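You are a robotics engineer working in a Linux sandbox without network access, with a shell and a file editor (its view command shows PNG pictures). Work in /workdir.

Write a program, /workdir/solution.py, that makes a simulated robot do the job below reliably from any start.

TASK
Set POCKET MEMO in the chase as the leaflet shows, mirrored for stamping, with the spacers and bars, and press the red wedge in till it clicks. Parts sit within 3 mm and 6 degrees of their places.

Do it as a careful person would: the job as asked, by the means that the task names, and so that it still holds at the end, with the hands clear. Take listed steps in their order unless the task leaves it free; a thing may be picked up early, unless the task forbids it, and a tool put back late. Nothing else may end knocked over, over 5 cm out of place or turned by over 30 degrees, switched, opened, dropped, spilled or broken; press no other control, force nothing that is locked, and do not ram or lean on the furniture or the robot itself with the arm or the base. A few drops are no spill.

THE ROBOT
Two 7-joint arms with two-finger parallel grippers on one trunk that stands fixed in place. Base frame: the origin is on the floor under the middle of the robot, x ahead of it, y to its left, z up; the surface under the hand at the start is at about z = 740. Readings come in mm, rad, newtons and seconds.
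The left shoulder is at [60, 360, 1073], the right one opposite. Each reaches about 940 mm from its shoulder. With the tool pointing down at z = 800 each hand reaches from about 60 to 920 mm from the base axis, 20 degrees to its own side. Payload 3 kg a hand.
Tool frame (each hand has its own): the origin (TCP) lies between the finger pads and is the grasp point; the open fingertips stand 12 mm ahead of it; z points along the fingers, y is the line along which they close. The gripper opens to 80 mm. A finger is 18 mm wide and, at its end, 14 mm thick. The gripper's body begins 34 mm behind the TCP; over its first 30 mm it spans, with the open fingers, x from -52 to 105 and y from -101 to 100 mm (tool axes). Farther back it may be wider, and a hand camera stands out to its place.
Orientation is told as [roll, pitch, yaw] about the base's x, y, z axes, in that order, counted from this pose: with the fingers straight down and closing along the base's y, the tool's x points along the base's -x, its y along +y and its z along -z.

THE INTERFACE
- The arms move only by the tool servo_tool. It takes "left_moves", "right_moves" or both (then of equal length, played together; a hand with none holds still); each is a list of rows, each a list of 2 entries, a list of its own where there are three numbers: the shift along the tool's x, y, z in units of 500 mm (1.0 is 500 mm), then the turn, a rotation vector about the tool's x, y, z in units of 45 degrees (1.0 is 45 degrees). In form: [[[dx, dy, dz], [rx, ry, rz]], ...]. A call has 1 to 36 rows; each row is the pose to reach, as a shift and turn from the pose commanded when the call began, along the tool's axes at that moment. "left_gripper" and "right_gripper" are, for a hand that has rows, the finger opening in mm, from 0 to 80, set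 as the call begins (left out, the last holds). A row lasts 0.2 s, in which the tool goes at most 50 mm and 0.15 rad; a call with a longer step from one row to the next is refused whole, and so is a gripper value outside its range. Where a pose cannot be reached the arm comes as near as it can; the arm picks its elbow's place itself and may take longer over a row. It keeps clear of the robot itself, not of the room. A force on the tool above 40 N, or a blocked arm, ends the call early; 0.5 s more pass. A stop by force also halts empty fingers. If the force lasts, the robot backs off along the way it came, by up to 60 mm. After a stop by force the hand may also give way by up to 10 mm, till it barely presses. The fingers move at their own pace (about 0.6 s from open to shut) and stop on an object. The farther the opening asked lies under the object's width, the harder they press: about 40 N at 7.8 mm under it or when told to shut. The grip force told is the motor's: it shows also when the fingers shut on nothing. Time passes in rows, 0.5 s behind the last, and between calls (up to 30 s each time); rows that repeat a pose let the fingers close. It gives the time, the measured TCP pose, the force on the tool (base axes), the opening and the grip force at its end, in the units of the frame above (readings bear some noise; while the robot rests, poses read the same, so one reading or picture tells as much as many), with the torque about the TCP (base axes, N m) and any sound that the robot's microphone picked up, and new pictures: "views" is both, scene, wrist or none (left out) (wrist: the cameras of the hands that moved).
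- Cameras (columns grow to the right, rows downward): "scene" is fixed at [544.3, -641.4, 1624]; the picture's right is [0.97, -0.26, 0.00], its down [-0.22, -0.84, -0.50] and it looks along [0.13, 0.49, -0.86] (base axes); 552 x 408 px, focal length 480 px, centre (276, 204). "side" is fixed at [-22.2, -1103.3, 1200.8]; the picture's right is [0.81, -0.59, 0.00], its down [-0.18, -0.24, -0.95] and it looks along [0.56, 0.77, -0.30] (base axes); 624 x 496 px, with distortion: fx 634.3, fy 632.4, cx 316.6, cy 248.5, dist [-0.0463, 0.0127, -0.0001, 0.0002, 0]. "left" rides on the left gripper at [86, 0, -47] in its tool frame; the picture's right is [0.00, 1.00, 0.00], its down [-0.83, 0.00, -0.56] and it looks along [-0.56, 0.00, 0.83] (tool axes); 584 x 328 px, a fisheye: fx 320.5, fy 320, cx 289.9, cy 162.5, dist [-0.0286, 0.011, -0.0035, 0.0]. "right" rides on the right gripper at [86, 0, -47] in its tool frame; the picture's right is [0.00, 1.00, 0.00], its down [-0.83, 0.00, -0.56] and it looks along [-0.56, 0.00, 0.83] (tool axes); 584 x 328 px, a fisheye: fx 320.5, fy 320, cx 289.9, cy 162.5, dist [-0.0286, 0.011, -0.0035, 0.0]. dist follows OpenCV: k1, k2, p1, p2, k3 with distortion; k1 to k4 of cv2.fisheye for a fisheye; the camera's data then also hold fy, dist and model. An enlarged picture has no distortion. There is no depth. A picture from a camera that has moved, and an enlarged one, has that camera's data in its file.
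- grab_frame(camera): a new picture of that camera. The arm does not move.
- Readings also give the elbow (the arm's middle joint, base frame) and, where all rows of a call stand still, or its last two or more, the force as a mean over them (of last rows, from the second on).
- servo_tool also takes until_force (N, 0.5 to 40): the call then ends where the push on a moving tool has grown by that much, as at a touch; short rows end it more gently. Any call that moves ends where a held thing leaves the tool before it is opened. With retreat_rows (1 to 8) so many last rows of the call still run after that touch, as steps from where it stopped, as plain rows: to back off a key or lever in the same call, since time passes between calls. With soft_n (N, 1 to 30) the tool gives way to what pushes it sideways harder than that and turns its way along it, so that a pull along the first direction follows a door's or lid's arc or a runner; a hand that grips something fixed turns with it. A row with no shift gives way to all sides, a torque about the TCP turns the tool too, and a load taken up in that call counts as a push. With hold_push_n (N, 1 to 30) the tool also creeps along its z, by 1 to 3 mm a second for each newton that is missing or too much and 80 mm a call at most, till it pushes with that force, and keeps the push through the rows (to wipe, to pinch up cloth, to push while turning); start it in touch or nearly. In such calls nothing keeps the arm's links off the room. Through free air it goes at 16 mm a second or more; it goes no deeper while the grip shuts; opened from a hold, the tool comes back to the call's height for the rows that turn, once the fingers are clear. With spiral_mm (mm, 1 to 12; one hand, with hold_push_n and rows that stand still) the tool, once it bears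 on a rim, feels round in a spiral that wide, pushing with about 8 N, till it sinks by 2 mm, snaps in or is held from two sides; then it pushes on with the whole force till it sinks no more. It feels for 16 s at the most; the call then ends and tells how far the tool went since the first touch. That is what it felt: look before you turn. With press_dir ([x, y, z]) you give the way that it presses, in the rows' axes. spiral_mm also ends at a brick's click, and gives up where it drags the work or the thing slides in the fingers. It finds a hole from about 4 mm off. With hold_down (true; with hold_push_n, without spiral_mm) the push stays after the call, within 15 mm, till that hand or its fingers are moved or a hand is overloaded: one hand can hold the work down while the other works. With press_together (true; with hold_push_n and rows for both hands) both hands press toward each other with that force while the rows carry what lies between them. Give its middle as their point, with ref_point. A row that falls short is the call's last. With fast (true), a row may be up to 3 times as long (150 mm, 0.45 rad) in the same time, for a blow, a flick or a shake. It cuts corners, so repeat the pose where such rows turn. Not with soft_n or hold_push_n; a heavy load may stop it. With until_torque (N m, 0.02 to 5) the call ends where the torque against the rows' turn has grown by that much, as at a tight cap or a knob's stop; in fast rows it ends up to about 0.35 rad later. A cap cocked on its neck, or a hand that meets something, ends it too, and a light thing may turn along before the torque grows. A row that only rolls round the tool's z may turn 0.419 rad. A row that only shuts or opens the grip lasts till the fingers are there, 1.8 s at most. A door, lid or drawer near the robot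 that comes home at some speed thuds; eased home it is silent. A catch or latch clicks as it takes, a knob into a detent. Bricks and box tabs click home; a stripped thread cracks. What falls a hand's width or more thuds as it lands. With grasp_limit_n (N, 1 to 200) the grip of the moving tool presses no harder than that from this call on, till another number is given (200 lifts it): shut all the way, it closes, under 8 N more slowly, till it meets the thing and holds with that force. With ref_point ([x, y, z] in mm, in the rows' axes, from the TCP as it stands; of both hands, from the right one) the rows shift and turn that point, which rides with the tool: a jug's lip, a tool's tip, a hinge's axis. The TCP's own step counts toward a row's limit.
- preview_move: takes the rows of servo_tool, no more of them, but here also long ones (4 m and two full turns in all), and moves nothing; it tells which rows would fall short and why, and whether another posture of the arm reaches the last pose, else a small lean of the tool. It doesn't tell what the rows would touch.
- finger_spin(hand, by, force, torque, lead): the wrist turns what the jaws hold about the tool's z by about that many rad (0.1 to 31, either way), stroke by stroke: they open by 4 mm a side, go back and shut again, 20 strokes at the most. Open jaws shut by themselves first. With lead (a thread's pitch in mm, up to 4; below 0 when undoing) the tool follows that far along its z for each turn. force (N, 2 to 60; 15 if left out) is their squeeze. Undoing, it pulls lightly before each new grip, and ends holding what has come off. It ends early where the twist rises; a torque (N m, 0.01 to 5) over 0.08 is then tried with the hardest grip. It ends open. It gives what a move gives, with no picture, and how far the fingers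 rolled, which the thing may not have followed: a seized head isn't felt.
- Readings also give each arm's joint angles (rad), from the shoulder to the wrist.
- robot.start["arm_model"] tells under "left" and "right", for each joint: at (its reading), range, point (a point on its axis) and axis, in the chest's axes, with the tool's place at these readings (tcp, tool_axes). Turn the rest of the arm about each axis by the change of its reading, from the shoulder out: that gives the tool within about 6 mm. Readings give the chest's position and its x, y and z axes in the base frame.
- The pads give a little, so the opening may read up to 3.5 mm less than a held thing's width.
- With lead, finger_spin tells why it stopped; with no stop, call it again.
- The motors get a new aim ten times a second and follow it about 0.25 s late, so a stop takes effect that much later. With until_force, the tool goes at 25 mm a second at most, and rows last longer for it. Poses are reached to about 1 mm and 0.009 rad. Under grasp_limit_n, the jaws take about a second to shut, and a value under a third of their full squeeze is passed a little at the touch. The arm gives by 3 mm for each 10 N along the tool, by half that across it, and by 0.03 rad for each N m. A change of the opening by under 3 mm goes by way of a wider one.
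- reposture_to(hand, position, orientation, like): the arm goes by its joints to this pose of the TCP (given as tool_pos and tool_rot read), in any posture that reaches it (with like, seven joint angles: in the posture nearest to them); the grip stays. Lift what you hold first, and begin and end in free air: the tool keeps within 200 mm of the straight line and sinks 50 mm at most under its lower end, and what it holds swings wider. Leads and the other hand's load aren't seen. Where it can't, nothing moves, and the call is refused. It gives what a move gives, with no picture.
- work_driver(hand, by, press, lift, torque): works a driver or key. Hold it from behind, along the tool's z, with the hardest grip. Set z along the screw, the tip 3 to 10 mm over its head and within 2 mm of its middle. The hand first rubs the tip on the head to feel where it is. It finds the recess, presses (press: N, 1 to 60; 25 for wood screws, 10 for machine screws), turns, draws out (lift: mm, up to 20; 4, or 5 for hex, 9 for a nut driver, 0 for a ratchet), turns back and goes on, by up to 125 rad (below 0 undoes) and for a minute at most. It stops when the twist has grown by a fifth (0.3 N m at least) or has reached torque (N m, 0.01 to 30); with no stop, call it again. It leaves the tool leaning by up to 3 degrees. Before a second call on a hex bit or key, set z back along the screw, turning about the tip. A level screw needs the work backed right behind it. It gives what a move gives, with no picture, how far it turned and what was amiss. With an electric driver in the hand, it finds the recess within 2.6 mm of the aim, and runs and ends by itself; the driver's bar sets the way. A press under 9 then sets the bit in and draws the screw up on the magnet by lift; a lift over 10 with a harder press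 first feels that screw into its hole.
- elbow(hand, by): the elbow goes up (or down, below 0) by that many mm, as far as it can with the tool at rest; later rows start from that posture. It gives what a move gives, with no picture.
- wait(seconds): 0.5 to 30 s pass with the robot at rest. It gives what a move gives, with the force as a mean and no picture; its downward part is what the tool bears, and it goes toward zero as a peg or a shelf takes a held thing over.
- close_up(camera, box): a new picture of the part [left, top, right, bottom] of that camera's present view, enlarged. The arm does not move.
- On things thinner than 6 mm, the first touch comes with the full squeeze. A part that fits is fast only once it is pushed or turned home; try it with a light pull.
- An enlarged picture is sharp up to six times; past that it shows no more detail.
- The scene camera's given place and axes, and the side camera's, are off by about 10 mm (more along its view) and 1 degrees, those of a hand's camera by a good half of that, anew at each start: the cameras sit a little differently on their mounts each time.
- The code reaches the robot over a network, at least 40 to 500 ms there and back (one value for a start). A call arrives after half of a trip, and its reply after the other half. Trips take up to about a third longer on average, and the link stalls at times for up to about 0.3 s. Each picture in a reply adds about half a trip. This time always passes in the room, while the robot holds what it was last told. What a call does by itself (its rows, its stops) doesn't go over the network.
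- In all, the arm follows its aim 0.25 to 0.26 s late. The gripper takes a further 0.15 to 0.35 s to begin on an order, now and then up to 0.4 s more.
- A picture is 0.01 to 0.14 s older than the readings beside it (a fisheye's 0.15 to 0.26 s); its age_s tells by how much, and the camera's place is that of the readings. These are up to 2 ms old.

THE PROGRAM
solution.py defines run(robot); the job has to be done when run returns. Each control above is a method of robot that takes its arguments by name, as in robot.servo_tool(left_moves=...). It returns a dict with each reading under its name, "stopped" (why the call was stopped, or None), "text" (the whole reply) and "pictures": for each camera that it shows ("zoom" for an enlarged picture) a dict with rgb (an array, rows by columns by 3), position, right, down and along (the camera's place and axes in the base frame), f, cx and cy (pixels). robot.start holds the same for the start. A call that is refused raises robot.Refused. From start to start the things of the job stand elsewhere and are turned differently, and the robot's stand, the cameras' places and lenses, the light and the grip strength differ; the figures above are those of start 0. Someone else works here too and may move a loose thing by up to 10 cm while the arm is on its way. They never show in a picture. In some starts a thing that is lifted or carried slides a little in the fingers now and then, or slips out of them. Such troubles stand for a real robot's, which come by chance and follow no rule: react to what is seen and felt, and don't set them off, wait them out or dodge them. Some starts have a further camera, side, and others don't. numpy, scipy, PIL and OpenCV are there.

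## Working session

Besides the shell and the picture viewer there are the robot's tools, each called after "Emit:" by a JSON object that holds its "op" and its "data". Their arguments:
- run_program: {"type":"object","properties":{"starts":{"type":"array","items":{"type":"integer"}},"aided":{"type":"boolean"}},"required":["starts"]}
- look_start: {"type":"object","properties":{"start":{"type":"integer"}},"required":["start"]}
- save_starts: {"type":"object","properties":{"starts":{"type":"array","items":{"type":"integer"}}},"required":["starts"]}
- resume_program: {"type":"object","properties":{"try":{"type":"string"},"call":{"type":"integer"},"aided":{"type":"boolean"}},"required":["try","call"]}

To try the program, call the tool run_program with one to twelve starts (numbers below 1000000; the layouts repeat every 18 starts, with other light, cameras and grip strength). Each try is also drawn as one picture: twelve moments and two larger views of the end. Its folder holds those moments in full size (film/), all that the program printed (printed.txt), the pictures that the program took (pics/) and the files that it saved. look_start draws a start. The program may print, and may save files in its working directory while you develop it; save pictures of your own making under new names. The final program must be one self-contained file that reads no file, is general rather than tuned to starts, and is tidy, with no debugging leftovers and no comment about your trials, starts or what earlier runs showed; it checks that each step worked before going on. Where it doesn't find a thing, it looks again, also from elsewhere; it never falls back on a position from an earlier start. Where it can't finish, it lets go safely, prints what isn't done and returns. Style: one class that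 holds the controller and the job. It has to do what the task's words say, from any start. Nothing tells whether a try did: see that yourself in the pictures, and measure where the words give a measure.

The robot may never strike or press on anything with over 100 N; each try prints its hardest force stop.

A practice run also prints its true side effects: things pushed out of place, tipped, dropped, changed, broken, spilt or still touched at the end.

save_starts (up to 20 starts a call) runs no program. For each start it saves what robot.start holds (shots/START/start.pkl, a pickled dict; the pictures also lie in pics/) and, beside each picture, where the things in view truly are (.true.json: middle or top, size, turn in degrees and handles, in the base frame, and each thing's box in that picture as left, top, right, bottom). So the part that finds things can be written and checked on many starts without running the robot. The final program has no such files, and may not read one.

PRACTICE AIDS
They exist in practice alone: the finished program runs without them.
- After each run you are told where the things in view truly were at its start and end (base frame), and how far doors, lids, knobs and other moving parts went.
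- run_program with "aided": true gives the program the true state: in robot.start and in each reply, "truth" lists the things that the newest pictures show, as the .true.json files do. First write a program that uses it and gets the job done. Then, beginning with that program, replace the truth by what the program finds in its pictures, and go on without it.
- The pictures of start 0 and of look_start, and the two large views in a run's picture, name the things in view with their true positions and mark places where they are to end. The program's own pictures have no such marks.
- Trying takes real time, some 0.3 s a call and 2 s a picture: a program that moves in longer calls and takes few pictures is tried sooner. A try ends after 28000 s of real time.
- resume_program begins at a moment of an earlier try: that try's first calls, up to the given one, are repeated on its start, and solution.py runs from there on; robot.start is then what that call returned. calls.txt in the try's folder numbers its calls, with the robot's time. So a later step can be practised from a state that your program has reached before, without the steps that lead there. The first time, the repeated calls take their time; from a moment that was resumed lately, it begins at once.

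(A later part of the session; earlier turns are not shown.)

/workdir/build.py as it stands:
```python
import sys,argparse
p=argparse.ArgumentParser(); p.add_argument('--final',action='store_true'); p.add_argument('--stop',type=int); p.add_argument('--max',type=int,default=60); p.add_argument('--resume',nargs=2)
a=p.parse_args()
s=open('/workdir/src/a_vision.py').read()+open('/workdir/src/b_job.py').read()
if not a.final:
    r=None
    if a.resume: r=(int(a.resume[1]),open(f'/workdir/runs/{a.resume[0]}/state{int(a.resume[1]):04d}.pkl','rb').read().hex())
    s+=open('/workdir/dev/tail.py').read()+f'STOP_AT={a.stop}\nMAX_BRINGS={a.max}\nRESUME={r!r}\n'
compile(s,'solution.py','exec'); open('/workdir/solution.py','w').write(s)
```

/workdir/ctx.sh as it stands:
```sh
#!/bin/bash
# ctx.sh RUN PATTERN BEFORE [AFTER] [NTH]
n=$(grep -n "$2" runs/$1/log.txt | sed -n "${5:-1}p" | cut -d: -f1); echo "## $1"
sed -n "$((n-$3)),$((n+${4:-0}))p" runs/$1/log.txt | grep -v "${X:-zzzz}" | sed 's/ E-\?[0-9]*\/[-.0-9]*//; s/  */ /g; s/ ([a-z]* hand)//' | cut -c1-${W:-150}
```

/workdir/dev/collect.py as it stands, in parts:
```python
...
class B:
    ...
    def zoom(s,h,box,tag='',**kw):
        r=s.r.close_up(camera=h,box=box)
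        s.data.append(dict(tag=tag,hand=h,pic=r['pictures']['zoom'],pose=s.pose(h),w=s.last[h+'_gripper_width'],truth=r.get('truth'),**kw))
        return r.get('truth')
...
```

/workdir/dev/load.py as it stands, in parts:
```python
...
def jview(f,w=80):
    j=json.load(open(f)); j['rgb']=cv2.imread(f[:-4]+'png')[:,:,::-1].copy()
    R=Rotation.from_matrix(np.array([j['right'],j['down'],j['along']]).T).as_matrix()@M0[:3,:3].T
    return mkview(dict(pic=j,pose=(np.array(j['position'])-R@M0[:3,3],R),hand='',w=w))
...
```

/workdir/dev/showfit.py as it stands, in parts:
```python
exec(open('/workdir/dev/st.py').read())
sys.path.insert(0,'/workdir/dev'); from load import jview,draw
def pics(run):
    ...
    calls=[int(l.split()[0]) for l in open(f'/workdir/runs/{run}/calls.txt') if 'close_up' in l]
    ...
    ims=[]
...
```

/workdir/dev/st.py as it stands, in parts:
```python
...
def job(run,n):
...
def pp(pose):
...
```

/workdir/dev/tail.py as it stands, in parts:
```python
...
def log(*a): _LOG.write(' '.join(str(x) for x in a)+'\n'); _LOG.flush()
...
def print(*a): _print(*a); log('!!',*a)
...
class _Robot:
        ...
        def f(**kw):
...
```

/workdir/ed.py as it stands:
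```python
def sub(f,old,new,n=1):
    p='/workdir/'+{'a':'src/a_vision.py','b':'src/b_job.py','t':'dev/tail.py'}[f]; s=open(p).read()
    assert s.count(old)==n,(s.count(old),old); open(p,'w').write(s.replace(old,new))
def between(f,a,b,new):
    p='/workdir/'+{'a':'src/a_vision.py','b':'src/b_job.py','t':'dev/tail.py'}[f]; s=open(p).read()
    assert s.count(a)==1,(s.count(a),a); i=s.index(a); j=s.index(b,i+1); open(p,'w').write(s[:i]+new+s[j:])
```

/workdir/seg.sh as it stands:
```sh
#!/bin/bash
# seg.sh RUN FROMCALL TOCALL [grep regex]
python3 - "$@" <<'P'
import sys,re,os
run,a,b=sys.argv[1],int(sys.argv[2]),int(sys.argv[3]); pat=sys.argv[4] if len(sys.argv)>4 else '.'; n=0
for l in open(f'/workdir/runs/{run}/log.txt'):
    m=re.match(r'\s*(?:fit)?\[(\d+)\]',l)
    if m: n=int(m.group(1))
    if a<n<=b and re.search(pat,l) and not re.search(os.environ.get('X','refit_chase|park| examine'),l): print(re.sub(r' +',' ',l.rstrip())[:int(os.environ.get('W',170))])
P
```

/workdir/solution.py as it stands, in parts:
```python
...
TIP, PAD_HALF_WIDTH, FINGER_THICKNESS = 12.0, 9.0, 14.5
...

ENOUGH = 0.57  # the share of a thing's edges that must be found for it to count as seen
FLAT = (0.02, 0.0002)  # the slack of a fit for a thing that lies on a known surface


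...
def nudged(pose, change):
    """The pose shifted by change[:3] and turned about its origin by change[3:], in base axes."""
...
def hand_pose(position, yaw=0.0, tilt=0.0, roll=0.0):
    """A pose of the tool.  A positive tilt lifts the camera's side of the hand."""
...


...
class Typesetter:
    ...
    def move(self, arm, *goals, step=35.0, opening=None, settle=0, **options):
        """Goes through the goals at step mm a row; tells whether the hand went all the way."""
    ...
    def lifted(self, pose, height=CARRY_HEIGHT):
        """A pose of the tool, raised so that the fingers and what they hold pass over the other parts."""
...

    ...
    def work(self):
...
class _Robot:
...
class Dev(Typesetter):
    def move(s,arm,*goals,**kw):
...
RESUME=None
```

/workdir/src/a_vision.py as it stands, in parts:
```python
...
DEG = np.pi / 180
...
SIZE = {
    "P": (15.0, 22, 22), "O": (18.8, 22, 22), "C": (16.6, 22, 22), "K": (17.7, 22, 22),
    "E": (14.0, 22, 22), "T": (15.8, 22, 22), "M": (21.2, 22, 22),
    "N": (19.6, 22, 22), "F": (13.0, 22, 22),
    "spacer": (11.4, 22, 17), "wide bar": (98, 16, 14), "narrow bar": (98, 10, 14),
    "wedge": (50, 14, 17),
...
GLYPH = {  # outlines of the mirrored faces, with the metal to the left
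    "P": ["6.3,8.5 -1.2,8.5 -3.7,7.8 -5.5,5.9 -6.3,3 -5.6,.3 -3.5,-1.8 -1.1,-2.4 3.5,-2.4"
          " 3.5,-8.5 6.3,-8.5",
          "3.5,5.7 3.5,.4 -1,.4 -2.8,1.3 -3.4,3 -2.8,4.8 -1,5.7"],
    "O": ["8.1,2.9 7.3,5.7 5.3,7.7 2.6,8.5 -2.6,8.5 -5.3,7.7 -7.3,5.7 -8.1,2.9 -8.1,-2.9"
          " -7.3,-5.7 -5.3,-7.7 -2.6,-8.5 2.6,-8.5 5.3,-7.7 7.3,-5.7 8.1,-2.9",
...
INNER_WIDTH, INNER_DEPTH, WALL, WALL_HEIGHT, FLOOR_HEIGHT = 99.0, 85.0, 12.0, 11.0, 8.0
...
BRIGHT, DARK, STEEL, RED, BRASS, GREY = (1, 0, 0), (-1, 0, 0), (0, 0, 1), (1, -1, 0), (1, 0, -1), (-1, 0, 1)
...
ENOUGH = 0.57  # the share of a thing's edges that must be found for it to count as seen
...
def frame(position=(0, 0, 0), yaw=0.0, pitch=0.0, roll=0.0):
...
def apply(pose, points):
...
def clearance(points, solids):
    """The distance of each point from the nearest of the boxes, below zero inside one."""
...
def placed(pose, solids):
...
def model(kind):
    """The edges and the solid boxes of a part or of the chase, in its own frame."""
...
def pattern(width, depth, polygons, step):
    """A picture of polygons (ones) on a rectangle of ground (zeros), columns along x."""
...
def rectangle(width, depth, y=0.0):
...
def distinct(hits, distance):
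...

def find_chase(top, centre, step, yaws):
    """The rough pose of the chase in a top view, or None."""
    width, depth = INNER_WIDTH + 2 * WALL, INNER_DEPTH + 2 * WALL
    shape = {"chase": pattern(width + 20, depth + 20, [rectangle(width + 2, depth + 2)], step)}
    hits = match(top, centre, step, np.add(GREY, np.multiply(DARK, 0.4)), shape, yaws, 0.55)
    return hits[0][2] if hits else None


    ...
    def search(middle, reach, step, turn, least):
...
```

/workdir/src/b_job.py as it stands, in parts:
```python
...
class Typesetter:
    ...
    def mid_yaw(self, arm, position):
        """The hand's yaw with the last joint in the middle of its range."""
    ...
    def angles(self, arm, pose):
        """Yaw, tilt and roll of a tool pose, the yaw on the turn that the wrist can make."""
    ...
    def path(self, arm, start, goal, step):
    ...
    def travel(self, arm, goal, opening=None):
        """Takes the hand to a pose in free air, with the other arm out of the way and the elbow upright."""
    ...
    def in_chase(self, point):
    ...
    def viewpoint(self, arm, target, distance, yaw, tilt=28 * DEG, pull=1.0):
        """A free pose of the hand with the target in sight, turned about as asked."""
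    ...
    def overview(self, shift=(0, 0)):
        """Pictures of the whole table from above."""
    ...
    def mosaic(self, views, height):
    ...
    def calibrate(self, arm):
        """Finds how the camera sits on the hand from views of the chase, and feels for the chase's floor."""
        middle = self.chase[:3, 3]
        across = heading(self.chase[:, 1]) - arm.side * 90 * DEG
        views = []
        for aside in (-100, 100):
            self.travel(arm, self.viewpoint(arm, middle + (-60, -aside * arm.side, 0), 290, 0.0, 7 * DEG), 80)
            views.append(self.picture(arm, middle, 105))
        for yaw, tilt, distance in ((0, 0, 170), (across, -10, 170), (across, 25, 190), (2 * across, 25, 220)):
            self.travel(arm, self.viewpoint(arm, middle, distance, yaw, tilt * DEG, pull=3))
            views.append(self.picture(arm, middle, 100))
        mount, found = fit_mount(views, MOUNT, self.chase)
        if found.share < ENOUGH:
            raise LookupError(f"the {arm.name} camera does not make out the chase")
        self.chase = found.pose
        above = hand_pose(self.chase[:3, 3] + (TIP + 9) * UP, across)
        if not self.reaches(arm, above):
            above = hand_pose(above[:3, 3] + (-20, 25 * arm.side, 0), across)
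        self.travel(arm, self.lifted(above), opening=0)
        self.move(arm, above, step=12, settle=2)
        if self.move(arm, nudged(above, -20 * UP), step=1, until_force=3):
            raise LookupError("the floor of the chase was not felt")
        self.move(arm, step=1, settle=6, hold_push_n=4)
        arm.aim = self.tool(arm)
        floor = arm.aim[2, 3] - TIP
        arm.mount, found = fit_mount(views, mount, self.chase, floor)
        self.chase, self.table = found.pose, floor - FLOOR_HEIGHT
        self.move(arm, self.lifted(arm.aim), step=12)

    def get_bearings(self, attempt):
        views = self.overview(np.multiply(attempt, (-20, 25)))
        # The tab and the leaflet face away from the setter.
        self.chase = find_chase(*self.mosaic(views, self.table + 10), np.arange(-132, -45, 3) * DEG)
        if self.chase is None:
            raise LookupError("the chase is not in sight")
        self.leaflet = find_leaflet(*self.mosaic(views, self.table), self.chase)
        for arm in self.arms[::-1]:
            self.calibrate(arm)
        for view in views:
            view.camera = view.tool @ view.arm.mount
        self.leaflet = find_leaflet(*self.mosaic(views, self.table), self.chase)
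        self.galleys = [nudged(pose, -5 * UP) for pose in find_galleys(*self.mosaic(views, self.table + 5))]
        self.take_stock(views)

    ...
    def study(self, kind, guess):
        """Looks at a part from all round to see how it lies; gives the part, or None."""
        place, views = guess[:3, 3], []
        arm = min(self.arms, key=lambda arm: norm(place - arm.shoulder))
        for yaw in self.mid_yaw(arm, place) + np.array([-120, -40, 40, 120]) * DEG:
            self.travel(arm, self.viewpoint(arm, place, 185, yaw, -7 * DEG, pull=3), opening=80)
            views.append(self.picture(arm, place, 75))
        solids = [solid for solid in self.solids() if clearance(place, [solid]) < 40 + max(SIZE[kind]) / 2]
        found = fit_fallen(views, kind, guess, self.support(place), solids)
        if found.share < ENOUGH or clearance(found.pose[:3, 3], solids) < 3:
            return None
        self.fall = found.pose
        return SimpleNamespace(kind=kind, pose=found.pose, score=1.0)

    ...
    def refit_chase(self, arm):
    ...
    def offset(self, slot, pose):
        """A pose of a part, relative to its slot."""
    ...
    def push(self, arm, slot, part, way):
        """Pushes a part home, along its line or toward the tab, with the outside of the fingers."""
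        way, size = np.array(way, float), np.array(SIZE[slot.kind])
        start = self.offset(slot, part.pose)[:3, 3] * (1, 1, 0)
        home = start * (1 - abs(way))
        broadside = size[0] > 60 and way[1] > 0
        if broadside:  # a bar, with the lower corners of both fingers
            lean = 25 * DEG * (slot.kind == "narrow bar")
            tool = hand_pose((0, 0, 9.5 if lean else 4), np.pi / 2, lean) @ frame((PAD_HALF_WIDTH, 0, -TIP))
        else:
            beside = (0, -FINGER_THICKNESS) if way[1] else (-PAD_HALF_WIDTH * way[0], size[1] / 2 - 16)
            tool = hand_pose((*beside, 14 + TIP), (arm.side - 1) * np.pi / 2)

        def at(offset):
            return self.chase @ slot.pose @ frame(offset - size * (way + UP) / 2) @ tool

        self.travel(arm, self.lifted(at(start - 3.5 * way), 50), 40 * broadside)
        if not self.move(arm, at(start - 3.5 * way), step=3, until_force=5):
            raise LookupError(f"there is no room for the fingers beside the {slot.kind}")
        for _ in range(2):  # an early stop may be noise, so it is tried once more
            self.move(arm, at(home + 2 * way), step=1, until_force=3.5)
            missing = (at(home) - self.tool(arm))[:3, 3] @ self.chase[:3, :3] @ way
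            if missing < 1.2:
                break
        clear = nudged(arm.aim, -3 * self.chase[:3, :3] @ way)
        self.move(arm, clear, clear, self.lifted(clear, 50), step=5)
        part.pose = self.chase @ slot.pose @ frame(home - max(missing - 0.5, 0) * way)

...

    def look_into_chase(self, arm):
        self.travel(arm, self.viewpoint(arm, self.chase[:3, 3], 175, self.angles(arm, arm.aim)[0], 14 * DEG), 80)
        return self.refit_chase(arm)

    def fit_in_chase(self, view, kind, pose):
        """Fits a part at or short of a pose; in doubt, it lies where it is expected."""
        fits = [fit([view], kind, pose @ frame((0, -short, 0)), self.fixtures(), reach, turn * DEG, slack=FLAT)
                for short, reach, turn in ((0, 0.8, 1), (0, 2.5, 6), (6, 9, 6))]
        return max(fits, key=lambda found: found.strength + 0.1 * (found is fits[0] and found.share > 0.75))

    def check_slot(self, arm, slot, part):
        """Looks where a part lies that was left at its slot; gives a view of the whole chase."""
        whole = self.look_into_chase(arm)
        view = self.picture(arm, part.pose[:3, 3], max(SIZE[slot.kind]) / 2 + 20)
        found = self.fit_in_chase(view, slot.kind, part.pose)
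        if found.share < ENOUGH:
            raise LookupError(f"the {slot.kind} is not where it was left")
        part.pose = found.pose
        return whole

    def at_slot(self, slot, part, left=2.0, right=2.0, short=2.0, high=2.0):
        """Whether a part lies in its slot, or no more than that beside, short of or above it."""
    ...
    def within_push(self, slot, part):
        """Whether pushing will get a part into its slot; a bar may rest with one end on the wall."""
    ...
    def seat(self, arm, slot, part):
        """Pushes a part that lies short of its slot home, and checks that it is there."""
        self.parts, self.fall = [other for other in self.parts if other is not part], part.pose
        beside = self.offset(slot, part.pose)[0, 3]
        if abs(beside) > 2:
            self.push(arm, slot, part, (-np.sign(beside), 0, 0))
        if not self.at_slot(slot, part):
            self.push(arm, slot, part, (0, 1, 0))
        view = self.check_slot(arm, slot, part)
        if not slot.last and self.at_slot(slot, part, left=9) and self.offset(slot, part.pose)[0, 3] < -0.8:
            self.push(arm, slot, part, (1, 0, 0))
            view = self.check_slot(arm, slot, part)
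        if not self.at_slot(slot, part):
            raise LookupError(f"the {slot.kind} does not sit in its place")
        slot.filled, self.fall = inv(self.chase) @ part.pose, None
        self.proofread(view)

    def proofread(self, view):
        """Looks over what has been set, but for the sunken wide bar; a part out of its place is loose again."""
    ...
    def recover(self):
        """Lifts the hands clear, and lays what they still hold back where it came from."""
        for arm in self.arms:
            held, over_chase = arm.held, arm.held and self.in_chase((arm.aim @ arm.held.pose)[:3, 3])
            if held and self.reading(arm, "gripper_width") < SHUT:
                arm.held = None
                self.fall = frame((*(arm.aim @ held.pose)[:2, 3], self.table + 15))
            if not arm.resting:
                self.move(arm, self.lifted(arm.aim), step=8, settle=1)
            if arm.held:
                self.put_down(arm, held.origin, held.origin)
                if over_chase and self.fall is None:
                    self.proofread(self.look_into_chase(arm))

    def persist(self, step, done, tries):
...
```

View /workdir/pics/m.png

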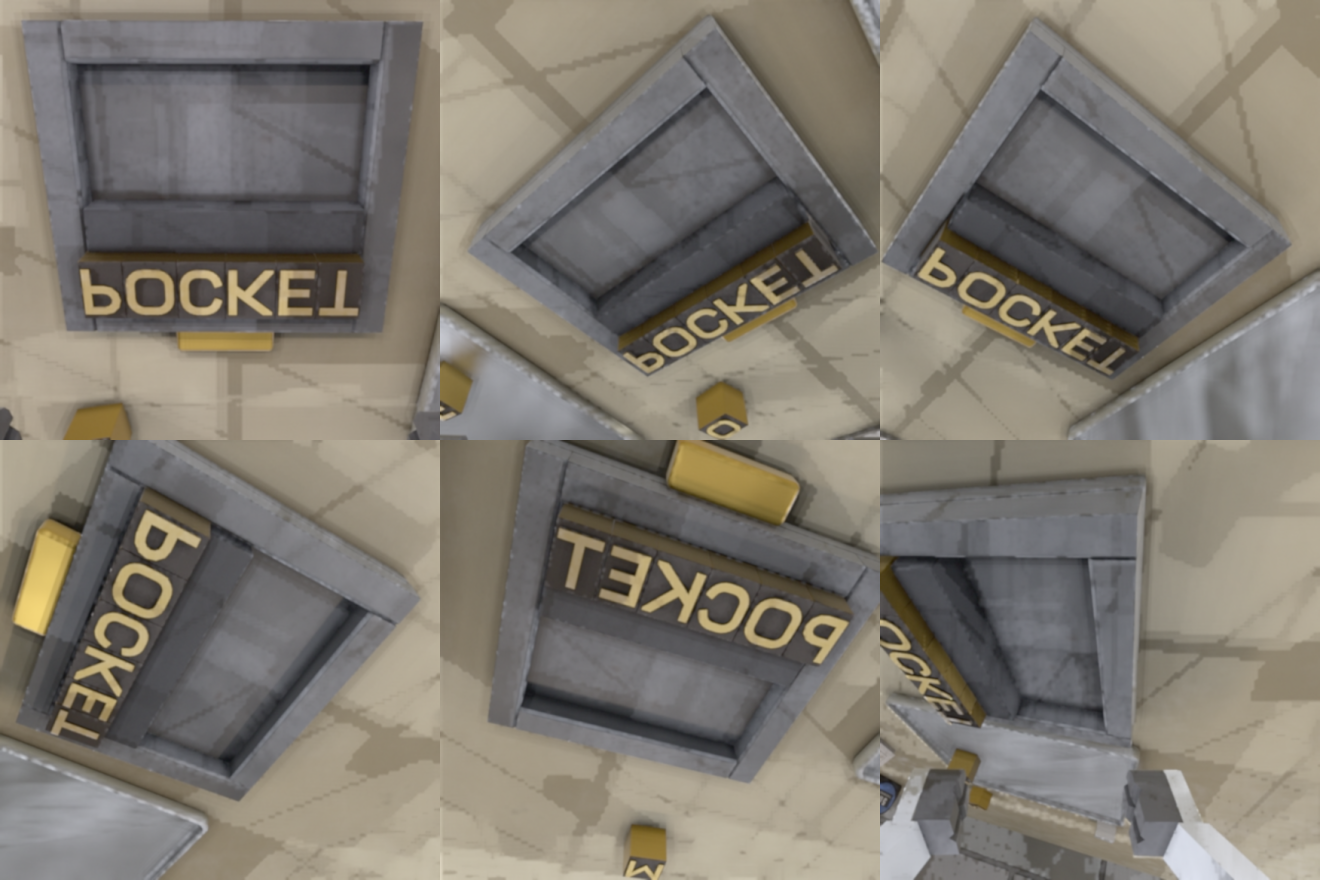

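```bash
cd /workdir && X='refit_chase\|steer\|release' W=140 ./ctx.sh 041_start57 "does not sit" 17 0 1; X='refit_chase\|steer\|release' W=140 ./ctx.sh 041_start57 "does not sit" 14 10 2;  X='refit_chase\|steer\|release' W=140 ./ctx.sh 041_start66 "does not sit" 14 10 1; X='steer\|park' W=140 ./ctx.sh 041_start52 "no place" 12 0; grep -h refit_chase runs/03[35]*/log.txt runs/041*/log.txt | awk '{for(i=1;i<=NF;i++) if($i=="share") print substr($(i+1),1,4)}' | paste - - | awk '{print ($1>$2?$1:$2)}' | sort | uniq -c | head -8 | tr '\n' ' '
```

```text
## 041_start57
[553] t1099 r tilt_in (589.9 -27.0 804.3 y89.8 p-5.5 r-0.0) e[-0. 0.4 -0.2] F[0.1, 0.6, -1.6] w9.0 
[554] t1102 r tilt_in (596.9 -27.2 782.8 y89.8 p-5.8 r-0.0) e[-0.4 0.6 -0.3] F[-0.6, -0.3, -0.3] w9.0 
[555] t1106 r feel (596.9 -36.6 782.8 y89.8 p-5.8 r-0.0) e[-0.7 2. 0.8] F[0.6, 0.9, -0.4] w9.0 STOP row 14: touch
 FELT [-2.5 0. 0. ]
[556] t1107 r tilt_in (596.9 -34.6 782.6 y89.8 p-5.8 r-0.0) e[0.3 0.4 0. ] F[0.7, -0.4, 0.1] w9.0 
[557] t1109 r tilt_in (596.9 -33.9 778.0 y89.8 p-5.1 r0.0) e[ 1. 0.4 -0.3] F[-0.8, 1.8, 2.0] w9.0 STOP row 3: touch
[558] t1110 r tilt_in (596.9 -34.0 778.6 y89.8 p-5.1 r0.0) e[-0.3 0.4 -0.5] F[0.2, 0.3, 0.2] w9.0 
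 fit[563] check_slot narrow bar (595.4 -80.5 755.4 y-89.9 p-0.0 r-0.0) d[-1.3 -0.7 -0. ] share 0.90/0.49/42 true [596.0, -81.0] z[748.0, 762
 fit[563] check_slot narrow bar (595.3 -80.3 755.4 y-90.2 p-0.0 r0.0) d[-1.5 -0.5 -0. ] share 0.98/0.57/45 true [596.0, -81.0] z[748.0, 762.
 fit[563] check_slot narrow bar (595.3 -80.3 755.4 y-90.2 p-0.0 r0.0) d[ 4.5 -0.5 -0. ] share 0.98/0.57/45 true [596.0, -81.0] z[748.0, 762.
 SLOT narrow bar (0.5 -2.1 -0.0 y0.1 p-0.0 r-0.0) ('vs true', [-0.6, 0.5], -90.0, 0, [748.0, 762.0])
!! Trying again: the narrow bar does not sit in its place.
## 041_start57
=== BRING narrow bar at call 564
 fit[574] FALLEN narrow bar (595.7 -80.5 755.2 y-90.3 p-0.0 r2.0) d[-1. -0.7 -0.2] share 0.98/0.70/134 true [596.0, -81.0] z[748.0, 762.0] y
 fit[577] check_slot narrow bar (595.7 -80.9 755.2 y-90.2 p-0.0 r2.0) d[-0. -0.4 -0. ] share 1.00/0.85/18 true [596.0, -81.0] z[748.0, 762.0
 fit[577] check_slot narrow bar (595.7 -80.9 755.2 y-90.2 p-0.0 r2.0) d[-0. -0.4 -0. ] share 1.00/0.85/18 true [596.0, -81.0] z[748.0, 762.0
 fit[577] check_slot narrow bar (595.6 -80.9 754.9 y-90.2 p-0.0 r2.0) d[ 5.9 -0.5 -0. ] share 1.00/0.86/18 true [596.0, -81.0] z[748.0, 762.
 SLOT narrow bar (0.8 -2.3 -0.2 y-0.2 p-0.0 r2.0) ('vs true', [-0.3, 0.1], -90.0, 0, [748.0, 762.0])
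!! Trying again: the narrow bar does not sit in its place.
[578] t1151 r recover (591.2 -86.5 852.0 y-167.4 p14.0 r0.0) e[0.3 0. 0.4] F[-0.4, 0.4, -0.9] w79.6 
=== BRING narrow bar at call 578
 fit[588] FALLEN narrow bar (595.7 -80.5 755.2 y-90.3 p0.0 r2.4) d[-0. -0. 0.] share 0.97/0.63/143 true [596.0, -81.0] z[748.0, 762.0] y-90.
[590] t1192 r push (584.1 -80.5 772.6 y0.0 p25.0 r-0.0) e[-1.1 1.2 0. ] F[0.7, -0.7, 0.4] w40.0 
## 041_start66
 FELT [-0.9 0. 0. ]
[533] t1064 r tilt_in (547.1 15.5 781.8 y89.9 p-5.7 r0.0) e[-0.4 -0.1 -0.4] F[-0.6, 1.8, 0.1] w8.8 
[534] t1066 r tilt_in (547.1 16.3 777.0 y89.9 p-4.9 r0.0) e[0.1 0.2 0.9] F[0.4, -0.1, 0.0] w8.8 STOP row 3: touch
[535] t1067 r tilt_in (547.1 16.1 779.7 y89.9 p-4.9 r0.0) e[-0.9 -0.2 -1.2] F[1.1, 2.8, -0.2] w8.8 
[536] t1068 r tilt_in (547.1 16.1 779.7 y89.9 p-4.9 r0.0) e[-0.2 -0.2 -0.6] F[0.0, 3.0, -1.1] w8.8 
 fit[541] check_slot narrow bar (546.6 -29.7 754.4 y-90.7 p-0.0 r-0.0) d[-0.5 0. -0. ] share 0.68/0.38/31 true [544.0, -30.0] z[748.0, 762.0
 fit[541] check_slot narrow bar (544.5 -29.9 754.4 y-87.0 p-0.0 r-0.0) d[-2.6 -0.2 -0. ] share 0.94/0.61/35 true [544.0, -30.0] z[748.0, 762
 fit[541] check_slot narrow bar (544.4 -29.9 754.4 y-87.0 p-0.0 r-0.0) d[ 3.4 -0.2 -0. ] share 0.94/0.58/35 true [544.0, -30.0] z[748.0, 762
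 SLOT narrow bar (-0.1 -3.2 -0.0 y2.9 p-0.0 r-0.0) ('vs true', [0.5, 0.1], 93.0, 0, [748.0, 762.0])
!! Trying again: the narrow bar does not sit in its place.
[542] t1076 r recover (570.2 -0.5 851.0 y89.9 p14.0 r0.0) e[ 0.2 -0.9 0.3] F[-0.1, -0.7, 0.6] w79.4 
=== BRING narrow bar at call 542
 fit[552] FALLEN narrow bar (544.5 -29.8 754.8 y-87.2 p0.1 r1.8) d[-2.5 -0.1 0.3] share 0.95/0.68/140 true [544.0, -30.0] z[748.0, 762.0] y9
[554] t1117 r push (533.0 -29.8 771.6 y0.0 p25.0 r-0.0) e[ 0.3 -0.5 -0.3] F[-0.6, 0.2, 2.1] w39.6 
## 041_start52
STOCK M:0.91@477,24 N:0.91@692,166 F:0.90@588,-187 E:0.89@557,80 M:0.88@436,282 O:0.88@795,-371 wedge:0.88@393,-248 spacer:0.84@496,159 narr
FIX ['(636.8 174.1 740.2 y-9.0 p0.0 r0.0)', '(645.2 -237.6 740.2 y3.0 p0.0 r0.0)'] (792.3 -27.3 740.2 y-88.0 p0.0 r0.0)
 fit[305] recognise wide bar (557.9 390.3 746.5 y87.7 p-0.0 r0.0) d[-0.2 0. -0.7] share 0.51/0.27/70 true [550.0, 391.0] z[740.0, 754.0] y-9
 fit[305] recognise wide bar (558.8 392.0 748.1 y87.6 p0.0 r-90.0) d[ 0.7 1.8 -0.1] share 0.46/0.23/70 true [550.0, 391.0] z[740.0, 754.0] y
 fit[312] recognise wide bar (547.5 -399.3 747.7 y128.6 p0.0 r90.0) d[-2.3 2.8 -0.5] share 0.41/0.30/82 true [550.0, 391.0] z[740.0, 754.0] 
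 fit[312] recognise wide bar (550.3 -401.5 747.9 y128.6 p-0.0 r0.0) d[0.5 0.5 0.7] share 0.37/0.26/82 true [550.0, 391.0] z[740.0, 754.0] y-
!! Trying again: there is no place to look from.
      2 0.68       1 0.70       3 0.73       3 0.74       1 0.75       4 0.77       8 0.78      11 0.79 
```

```bash
cd /workdir && python3 - <<'P'
from ed import *
sub('b','''        beside = self.offset(slot, part.pose)[0, 3]
        if abs(beside) > 2:
            self.push(arm, slot, part, (-np.sign(beside), 0, 0))
        if not self.at_slot(slot, part):
            self.push(arm, slot, part, (0, 1, 0))
        view = self.check_slot(arm, slot, part)
        if not slot.last and self.at_slot(slot, part, left=9) and self.offset(slot, part.pose)[0, 3] < -0.8:
            self.push(arm, slot, part, (1, 0, 0))
            view = self.check_slot(arm, slot, part)
        if not self.at_slot(slot, part):
            raise LookupError(f"the {slot.kind} does not sit in its place")
        slot.filled, self.fall = inv(self.chase) @ part.pose, None
        self.proofread(view)
''','''        snug = 2.0 if slot.last else 0.8  # gaps add up along a line
        for gap in (snug, 2.0, 2.0):
            beside = self.offset(slot, part.pose)[0, 3]
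            if not -snug < beside < 2:
                self.push(arm, slot, part, (-np.sign(beside), 0, 0))
            if not self.at_slot(slot, part):
                self.push(arm, slot, part, (0, 1, 0))
            view = self.check_slot(arm, slot, part)
            if self.at_slot(slot, part, left=gap):
                slot.filled, self.fall = inv(self.chase) @ part.pose, None
                return self.proofread(view)
            if not self.within_push(slot, part):
                break
        raise LookupError(f"the {slot.kind} does not sit in its place")
''')
sub('b','''        part.pose = self.chase @ slot.pose @ frame(home''','''        part.pose = self.fall = self.chase @ slot.pose @ frame(home''')
sub('b','''        part.pose = found.pose
        return whole''','''        part.pose = self.fall = found.pose
        return whole''')
sub('b','''        return max(fits, key=lambda found: found.strength + 0.1 * (found is fits[0] and found.share > 0.75))
''','''        doubt = fits[0].share > max(ENOUGH, *(0.77 * found.share for found in fits))
        return max(fits, key=lambda found: found.strength + 0.1 * (doubt and found is fits[0]))
''')
sub('b','''        for yaw in self.mid_yaw(arm, place) + np.array([-120, -40, 40, 120]) * DEG:
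            self.travel(arm, self.viewpoint(arm, place, 185, yaw, -7 * DEG, pull=3), opening=80)
''','''        try:
            poses = [self.viewpoint(arm, place, 185, self.mid_yaw(arm, place) + turn * DEG, -7 * DEG, pull=3)
                     for turn in (-120, -40, 40, 120)]
        except LookupError:
            return None
        for pose in poses:
            self.travel(arm, pose, opening=80)
''')
sub('b','''        if found.share < ENOUGH or clearance(found.pose[:3, 3], solids) < 3:
''','''        overlap = -clearance(apply(found.pose, model(kind).start), placed(self.chase, model("chase").solids)).min()
        if found.share < ENOUGH + 0.06 * max(overlap, 0) or clearance(found.pose[:3, 3], solids) < 3:
''')
sub('b','''    def get_bearings(self, attempt):
        views = self.overview(np.multiply(attempt, (-20, 25)))
        # The tab and the leaflet face away from the setter.
        self.chase = find_chase(*self.mosaic(views, self.table + 10), np.arange(-132, -45, 3) * DEG)
        if self.chase is None:
            raise LookupError("the chase is not in sight")
''','''    def seek_chase(self, views):
        """Finds the chase roughly; its tab, like the leaflet, is on the side away from the setter."""
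        chase = find_chase(*self.mosaic(views, self.table + FLOOR_HEIGHT), np.arange(-132, -45, 3) * DEG)
        if chase is None:
            raise LookupError("the chase is not in sight")
        self.chase = chase

    def get_bearings(self, attempt):
        views = self.overview(np.multiply(attempt, (-20, 25)))
        self.seek_chase(views)
''')
sub('b','''        if found.share < ENOUGH:
            raise LookupError("the chase is not where it was")''','''        if found.share < 1.1 * ENOUGH:
            raise LookupError("the chase is not where it was")''')
sub('b','''    def look_into_chase(self, arm):
        self.travel(arm, self.viewpoint(arm, self.chase[:3, 3], 175, self.angles(arm, arm.aim)[0], 14 * DEG), 80)
        return self.refit_chase(arm)
''','''    def look_into_chase(self, arm):
        def look():
            self.travel(arm, self.viewpoint(arm, self.chase[:3, 3], 175, self.angles(arm, arm.aim)[0], 14 * DEG), 80)
            return self.refit_chase(arm)

        try:
            return look()
        except LookupError:
            self.seek_chase(self.overview())
            return look()
''')
sub('b','''            held, over_chase = arm.held, arm.held and self.in_chase((arm.aim @ arm.held.pose)[:3, 3])
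''','''            held, at_chase = arm.held, arm.held and norm((arm.aim @ arm.held.pose - self.chase)[:2, 3]) < 80
''')
sub('b','''                if over_chase and self.fall is None:
                    self.proofread(self.look_into_chase(arm))
''','''            if at_chase:
                view = self.look_into_chase(arm)
                if self.fall is None:
                    self.proofread(view)
''')
P
cat dev/st.py; cat > dev/overlap.py <<'P'
exec(open('/workdir/dev/st.py').read())
import re,os
for lg in sorted(glob.glob('/workdir/runs/0[34]*/log.txt')):
    d=os.path.dirname(lg)
    for l in open(lg):
        if 'FALLEN' not in l or 'true' not in l: continue
        n=int(re.search(r'fit\[(\d+)',l).group(1))
        try: vs,kind,pose,solids,a,kw,r=pickle.load(open(f'{d}/fit{n:04d}.pkl','rb'))
        except Exception: continue
        ch=[s for s in solids if any(np.allclose(s[1],c[1]) for c in model('chase').solids)]
        ov=-clearance(apply(r.pose,model(kind).start),ch).min()
        t=eval(re.search(r'true (\[.*?\])',l).group(1)); e=norm(r.pose[:2,3]-t)
        if r.share>.55 and clearance(r.pose[:3,3],solids)>=3 and (ov>0.8 or e>3 or r.share<.8): print(d[14:],n,kind,f'share {r.share:.2f} ov {max(ov,0):.1f} err {e:.0f}')
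P
python3 build.py --final && python3 dev/overlap.py
```

```text
import sys,pickle,time,glob,json
src=open('/workdir/src/a_vision.py').read()+open('/workdir/src/b_job.py').read()
exec(compile(src,'sol','exec'))
np.set_printoptions(suppress=True,linewidth=200,precision=2)
def job(run,n):
    s=Typesetter.__new__(Typesetter); vars(s).update(pickle.load(open(f'/workdir/runs/{run}/state{n:04d}.pkl','rb'))); return s
def pp(pose):
    r,p,y=Rotation.from_matrix(pose[:3,:3]).as_euler('xyz')/DEG
    return f'({pose[0,3]:.1f} {pose[1,3]:.1f} {pose[2,3]:.1f} y{y:.1f} p{p:.1f} r{r:.1f})'
033_start9 405 M share 0.80 ov 0.0 err 0
041_start61 295 wide bar share 0.60 ov 1.1 err 47
041_start61 398 wide bar share 0.57 ov 3.6 err 43
041_start61 460 wide bar share 0.55 ov 3.3 err 42
```

```bash
cd /workdir && python3 - <<'P'
import glob,re,numpy as np
good=[];bad=[]
for lg in sorted(glob.glob('/workdir/runs/0[234]*/log.txt')):
    for l in open(lg):
        m=re.search(r'FALLEN (.*?) \((\S+) (\S+) .*share ([\d.]+)/.*true (\[.*?\])',l)
        if m:
            e=np.hypot(*np.subtract(eval(m[5]),(float(m[2]),float(m[3])))); (good if e<2 else bad).append((float(m[4]),m[1],lg[14:25],round(e)))
print(len(good),sorted(good)[:10]); print(len(bad),sorted(bad)[::-1][:16])
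P
python3 - <<'P'
from ed import *
sub('b','''        overlap = -clearance(apply(found.pose, model(kind).start), placed(self.chase, model("chase").solids)).min()
        if found.share < ENOUGH + 0.06 * max(overlap, 0) or clearance''','''        if found.share < PLENTY or clearance''')
sub('b','1.1 * ENOUGH','PLENTY')
sub('a','''to count as seen
''','''to count as seen
PLENTY = 0.65  # the same for a wide search, in which wrong fits come easier
''')
P
cat > dev/drag.py <<'P'
def run(robot):
    s=Dev(_Robot(robot)); vars(s).update(pickle.loads(bytes.fromhex(RESUME[1]))); _S.n=RESUME[0]
    arm=s.arms[0]; T=s.chase@hand_pose((12,-34,4+TIP),np.pi/2)
    T=s.chase@hand_pose((12,-31,4+TIP),np.pi/2)
    s.travel(arm,s.lifted(T),0); s.move(arm,T,step=4,until_force=6); s.move(arm,nudged(arm.aim,(-32,0,0)),step=2); s.move(arm,nudged(arm.aim,(2,0,0)),s.lifted(arm.aim),step=4)
    log('=== DRAGGED',_S.n); s.work()
P
python3 build.py --resume 035_start36 544 --max 14 && cat dev/drag.py >> solution.py
```

```text
49 [(0.8, 'M', '033_start9/', 0), (0.83, 'E', '035_start47', 0), (0.84, 'T', '041_start57', 1), (0.86, 'wide bar', '033_start10', 0), (0.9, 'E', '040_start36', 1), (0.9, 'M', '033_start6/', 1), (0.9, 'O', '041_start54', 1), (0.91, 'E', '039_start36', 1), (0.91, 'O', '035_start41', 0), (0.92, 'C', '032_start6/', 0)]
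14 [(0.88, 'wide bar', '041_start61', 58), (0.85, 'wide bar', '041_start61', 57), (0.82, 'wide bar', '041_start61', 57), (0.6, 'wide bar', '041_start61', 47), (0.57, 'wide bar', '041_start61', 43), (0.55, 'wide bar', '041_start61', 42), (0.52, 'T', '041_start57', 58), (0.48, 'wide bar', '041_start61', 109), (0.4, 'wide bar', '033_start10', 138), (0.38, 'wide bar', '033_start10', 210), (0.32, 'wide bar', '041_start61', 91), (0.3, 'wide bar', '041_start61', 100), (0.28, 'wide bar', '041_start61', 92), (0.08, 'wide bar', '033_start10', 121)]
```

Emit:
{"op": "resume_program", "data": {"try": "035_start36", "call": 544, "aided": true}}

```text
start 36: the simulator could not run this start; take another
```

```bash
cd /workdir && W=165 X='zzz' ./seg.sh 042_start36 544 920 'refit_chase|===|!!|SLOT' | uniq | head -30
```

```text
=== DRAGGED 550
=== BRING narrow bar at call 550
 fit[563] refit_chase chase (721.2 -80.7 748.2 y-90.8 p-0.0 r0.0) d[ 0.9 -0.9 0. ] share 0.23/0.18/22 true [700.0, -80.0] z[740.0, 759.0] y-91.0 t0
 fit[563] refit_chase chase (728.5 -80.8 748.2 y-90.5 p-0.0 r-0.0) d[ 8.3 -1. -0. ] share 0.38/0.29/29 true [700.0, -80.0] z[740.0, 759.0] y-91.0 t0
!! Trying again: the chase is not where it was.
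 fit[571] refit_chase chase (718.0 -80.9 748.2 y-91.0 p0.0 r-0.0) d[-2.2 -1. 0. ] share 0.60/0.31/67 true [700.0, -80.0] z[740.0, 759.0] y-91.0 t0
 fit[571] refit_chase chase (717.9 -80.8 748.2 y-91.0 p0.0 r-0.0) d[-2.3 -1. 0. ] share 0.60/0.32/67 true [700.0, -80.0] z[740.0, 759.0] y-91.0 t0
!! Trying again: there is no place to look from.
=== BRING narrow bar at call 604
!! Trying again: the narrow bar cannot be gripped where it lies.
```

```bash
cd /workdir && tail -4 runs/042_start36/log.txt | cut -c1-200; ls runs/042_start36 | head -20 | tr '\n' ' '; ls runs/042_start36/pics | wc -l; python3 - <<'P'
exec(open('/workdir/dev/st.py').read())
s=job('042_start36',604); print(pp(s.chase))
P
```

```text
[610] t1211 r steer (708.5 -410.5 864.6 y0.1 p28.0 r-0.0) e[ 0.6  0.7 -0.4] F[0.2, 0.3, -0.5] w79.5 E-372/-0.1 
   fit[611] recognise narrow bar (655.8 -480.6 746.7 y174.0 p-0.0 r0.2) d[-0.1 -0.  -0.5] share 1.00/0.75/78 true [656.0, -480.0] z[740.0, 754.0] y174.0 t0
   fit[611] recognise narrow bar (655.1 -479.8 744.7 y173.9 p0.0 r-89.9) d[-0.8  0.8 -0.5] share 0.76/0.41/80 true [656.0, -480.0] z[740.0, 754.0] y174.0 t0
!! Trying again: the narrow bar cannot be gripped where it lies.
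fit0555.pkl fit0557.pkl fit0562.pkl fit0563.pkl fit0571.pkl fit0611.pkl log.txt pics printed.txt solution.py state0550.pkl state0604.pkl 52
(305.5 -356.0 748.2 y-90.0 p0.0 r0.0)
```

```bash
cd /workdir && python3 - <<'P'
from ed import *
sub('a','''def find_chase(top, centre, step, yaws):
    """The rough pose of the chase in a top view, or None."""
    width, depth = INNER_WIDTH + 2 * WALL, INNER_DEPTH + 2 * WALL
    shape = {"chase": pattern(width + 20, depth + 20, [rectangle(width + 2, depth + 2)], step)}
    hits = match(top, centre, step, np.add(GREY, np.multiply(DARK, 0.4)), shape, yaws, 0.55)
    return hits[0][2] if hits else None
''','''def find_chases(top, centre, step, slots):
    """Likely poses of the chase, with the types set so far; its tab is on the side away from the setter."""
    width, depth = INNER_WIDTH + 2 * WALL, INNER_DEPTH + 2 * WALL
    types = [rectangle(*SIZE[slot.kind][:2]) + slot.pose[:2, 3] for slot in slots
             if slot.filled is not None and slot.kind in GLYPH]
    shape = {"chase": pattern(width + 20, depth + 20, [rectangle(width + 2, depth + 2), *types], step)}
    colour = np.add(GREY, np.multiply(DARK, 0.4))
    return [pose for _, _, pose in match(top, centre, step, colour, shape, np.arange(-132, -45, 3) * DEG, 0.55)]
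''')
sub('b','''        """Finds the chase roughly; its tab, like the leaflet, is on the side away from the setter."""
        chase = find_chase(*self.mosaic(views, self.table + FLOOR_HEIGHT), np.arange(-132, -45, 3) * DEG)
        if chase is None:
            raise LookupError("the chase is not in sight")
        self.chase = chase
''','''        """Finds the chase roughly, near where it was if it has been seen before."""
        poses = [pose for pose in find_chases(*self.mosaic(views, self.table + FLOOR_HEIGHT), self.slots)
                 if not self.parts or norm((pose - self.chase)[:2, 3]) < 150]
        if not poses:
            raise LookupError("the chase is not in sight")
        self.chase = poses[0]
''')
P
cat > dev/fc.py <<'P'
src0=open('/workdir/dev/showfit.py').read().split("if __name")[0]; exec(src0)
_m=match
def match(*a,**k):
    h=_m(*a,**k); print([(round(float(x[0]),2),pp(x[2])[:-12]) for x in distinct(h,60)[:3]]); return h
for run,n,sl in (('042_start36',604,slice(-18,-3)),('041_start61',303,None),('041_start61',246,slice(0,15))):
    s=job(run,n); fs=sorted(glob.glob(f'/workdir/runs/{run}/pics/*zoom.json'),key=lambda f:int(f.split('/')[-1].split('_')[0]))
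    if sl is None: fs=[f for c,f in pics(run).items() if 334<c<372]
    else: fs=fs[sl]
    if n==246:
        for x in s.slots: x.filled=None
    vs=[jview(f) for f in fs]; print(len(vs),end=' '); find_chases(*s.mosaic(vs,748),s.slots)
P
python3 dev/fc.py
```

```text
15 [(0.71, '(704.5 -74.0 748.0 y-90.')]
15 [(0.79, '(591.7 -32.6 748.0 y-96.'), (0.62, '(1201.5 -598.2 748.0 y-102.')]
15 [(0.77, '(572.5 -26.0 748.0 y-90.'), (0.63, '(1166.2 -593.7 748.0 y-96.')]
```

```bash
cd /workdir && python3 build.py --resume 035_start36 544 --max 14 && cat dev/drag.py >> solution.py
```

```text
(no output)
```

Emit:
{"op": "resume_program", "data": {"try": "035_start36", "call": 544, "aided": true}}

```text
start 36: the program ran to its end; ended at 1326 s after 126 calls; force stops 0; side effects: none; picture: runs/043_start36/film.png
truly, at the start (base frame, mm): letter p type middle [583.0, -154.0, 752.0], turned 12.0 degrees; letter o type middle [938.0, -380.0, 752.0], turned -124.0 degrees; letter c type middle [855.0, -12.0, 752.0], turned 173.0 degrees; letter k type middle [834.0, -441.0, 752.0], turned -73.0 degrees; letter e type middle [535.0, -13.0, 752.0], turned 36.0 degrees; letter t type middle [686.0, -413.0, 752.0], turned 72.0 degrees; blank spacer middle [619.0, -372.0, 748.0], turned -37.0 degrees; letter m type middle [552.0, -71.0, 752.0], turned -179.0 degrees; letter e type middle [688.0, 342.0, 752.0], turned -59.0 degrees; letter m type middle [601.0, -37.0, 752.0], turned 62.0 degrees; letter o type middle [599.0, -331.0, 752.0], turned 123.0 degrees; blank spacer middle [736.0, 300.0, 748.0], turned 177.0 degrees; wide bar middle [637.0, 279.0, 747.0], turned 146.0 degrees; narrow bar middle [655.0, -480.0, 747.0], turned 174.0 degrees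; locking wedge middle [745.0, -425.0, 748.0], turned -37.0 degrees; type galley middle [750.0, 115.0, 744.0], turned -90.0 degrees
truly, at the end (base frame, mm): letter p type middle [724.0, -122.0, 760.0], turned -91.0 degrees; letter o type middle [688.0, -52.0, 760.0], turned 89.0 degrees; letter c type middle [725.0, -88.0, 760.0], turned -91.0 degrees; letter k type middle [725.0, -71.0, 760.0], turned -91.0 degrees; letter e type middle [726.0, -55.0, 760.0], turned -91.0 degrees; letter t type middle [726.0, -39.0, 760.0], turned -91.0 degrees; blank spacer middle [686.0, -124.0, 756.0], turned 89.0 degrees; letter m type middle [687.0, -107.0, 760.0], turned -91.0 degrees; letter e type middle [687.0, -90.0, 760.0], turned -91.0 degrees; letter m type middle [687.0, -72.0, 760.0], turned -91.0 degrees; letter o type middle [725.0, -106.0, 760.0], turned 89.0 degrees; blank spacer middle [688.0, -36.0, 756.0], turned 89.0 degrees; wide bar middle [706.0, -80.0, 755.0], turned -91.0 degrees; narrow bar middle [671.0, -80.0, 755.0], turned 89.0 degrees; locking wedge middle [658.0, -79.0, 757.0], turned -91.0 degrees
Trying again: the chase is not where it was.
All is in place, and the wedge has clicked.
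```

```bash
cd /workdir && W=165 X='zzz' ./seg.sh 043_start36 544 920 'refit_chase|===|!!|SLOT' | uniq | head -16
```

```text
=== DRAGGED 550
=== BRING narrow bar at call 550
 fit[563] refit_chase chase (722.6 -80.9 748.2 y-90.1 p0.0 r-0.0) d[ 2.4 -1. -0. ] share 0.44/0.20/27 true [700.0, -80.0] z[740.0, 759.0] y-91.0 t0
 fit[563] refit_chase chase (728.1 -80.8 748.2 y-90.5 p0.0 r0.0) d[ 7.8 -1. 0. ] share 0.44/0.33/25 true [700.0, -80.0] z[740.0, 759.0] y-91.0 t0
!! Trying again: the chase is not where it was.
 fit[571] refit_chase chase (718.3 -81.0 748.2 y-91.0 p0.0 r-0.0) d[-2. -1.2 0. ] share 0.60/0.29/67 true [700.0, -80.0] z[740.0, 759.0] y-91.0 t0
 fit[571] refit_chase chase (717.7 -81.0 748.2 y-90.9 p-0.0 r-0.0) d[-2.6 -1.1 -0. ] share 0.58/0.34/67 true [700.0, -80.0] z[740.0, 759.0] y-91.0 t0
 fit[607] refit_chase chase (692.8 -80.3 748.2 y-90.9 p-0.0 r0.0) d[-2.7 -0.3 0. ] share 0.97/0.63/68 true [700.0, -80.0] z[740.0, 759.0] y-91.0 t0
=== BRING narrow bar at call 607
 fit[621] refit_chase chase (692.6 -80.5 748.2 y-90.9 p0.0 r0.0) d[-0.1 -0.2 0. ] share 1.00/0.68/27 true [700.0, -80.0] z[740.0, 759.0] y-91.0 t0
 fit[633] refit_chase chase (692.6 -80.5 748.2 y-90.9 p-0.0 r-0.0) d[-0. 0. 0.] share 0.94/0.58/67 true [700.0, -80.0] z[740.0, 759.0] y-91.0 t0
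 fit[633] refit_chase chase (692.6 -80.5 748.2 y-90.9 p-0.0 r-0.0) d[-0. 0. 0.] share 0.96/0.57/67 true [700.0, -80.0] z[740.0, 759.0] y-91.0 t0
 SLOT narrow bar (-0.4 -0.3 -0.0 y0.3 p-0.0 r0.0) ('vs true', [-0.2, 0.2], 89.0, 0, [748.0, 762.0])
=== BRING wedge at call 634
 fit[648] refit_chase chase (693.1 -80.0 748.2 y-90.9 p-0.0 r0.0) d[ 0.5 0.5 -0. ] share 0.82/0.44/61 true [700.0, -80.0] z[740.0, 759.0] y-91.0 t0
 fit[648] refit_chase chase (693.1 -80.0 748.2 y-90.9 p-0.0 r0.0) d[ 0.5 0.5 -0. ] share 0.80/0.46/61 true [700.0, -80.0] z[740.0, 759.0] y-91.0 t0
```

```bash
cd /workdir && python3 build.py --max 200 && awk 'length>120' src/*.py | wc -l
```

```text
0
```

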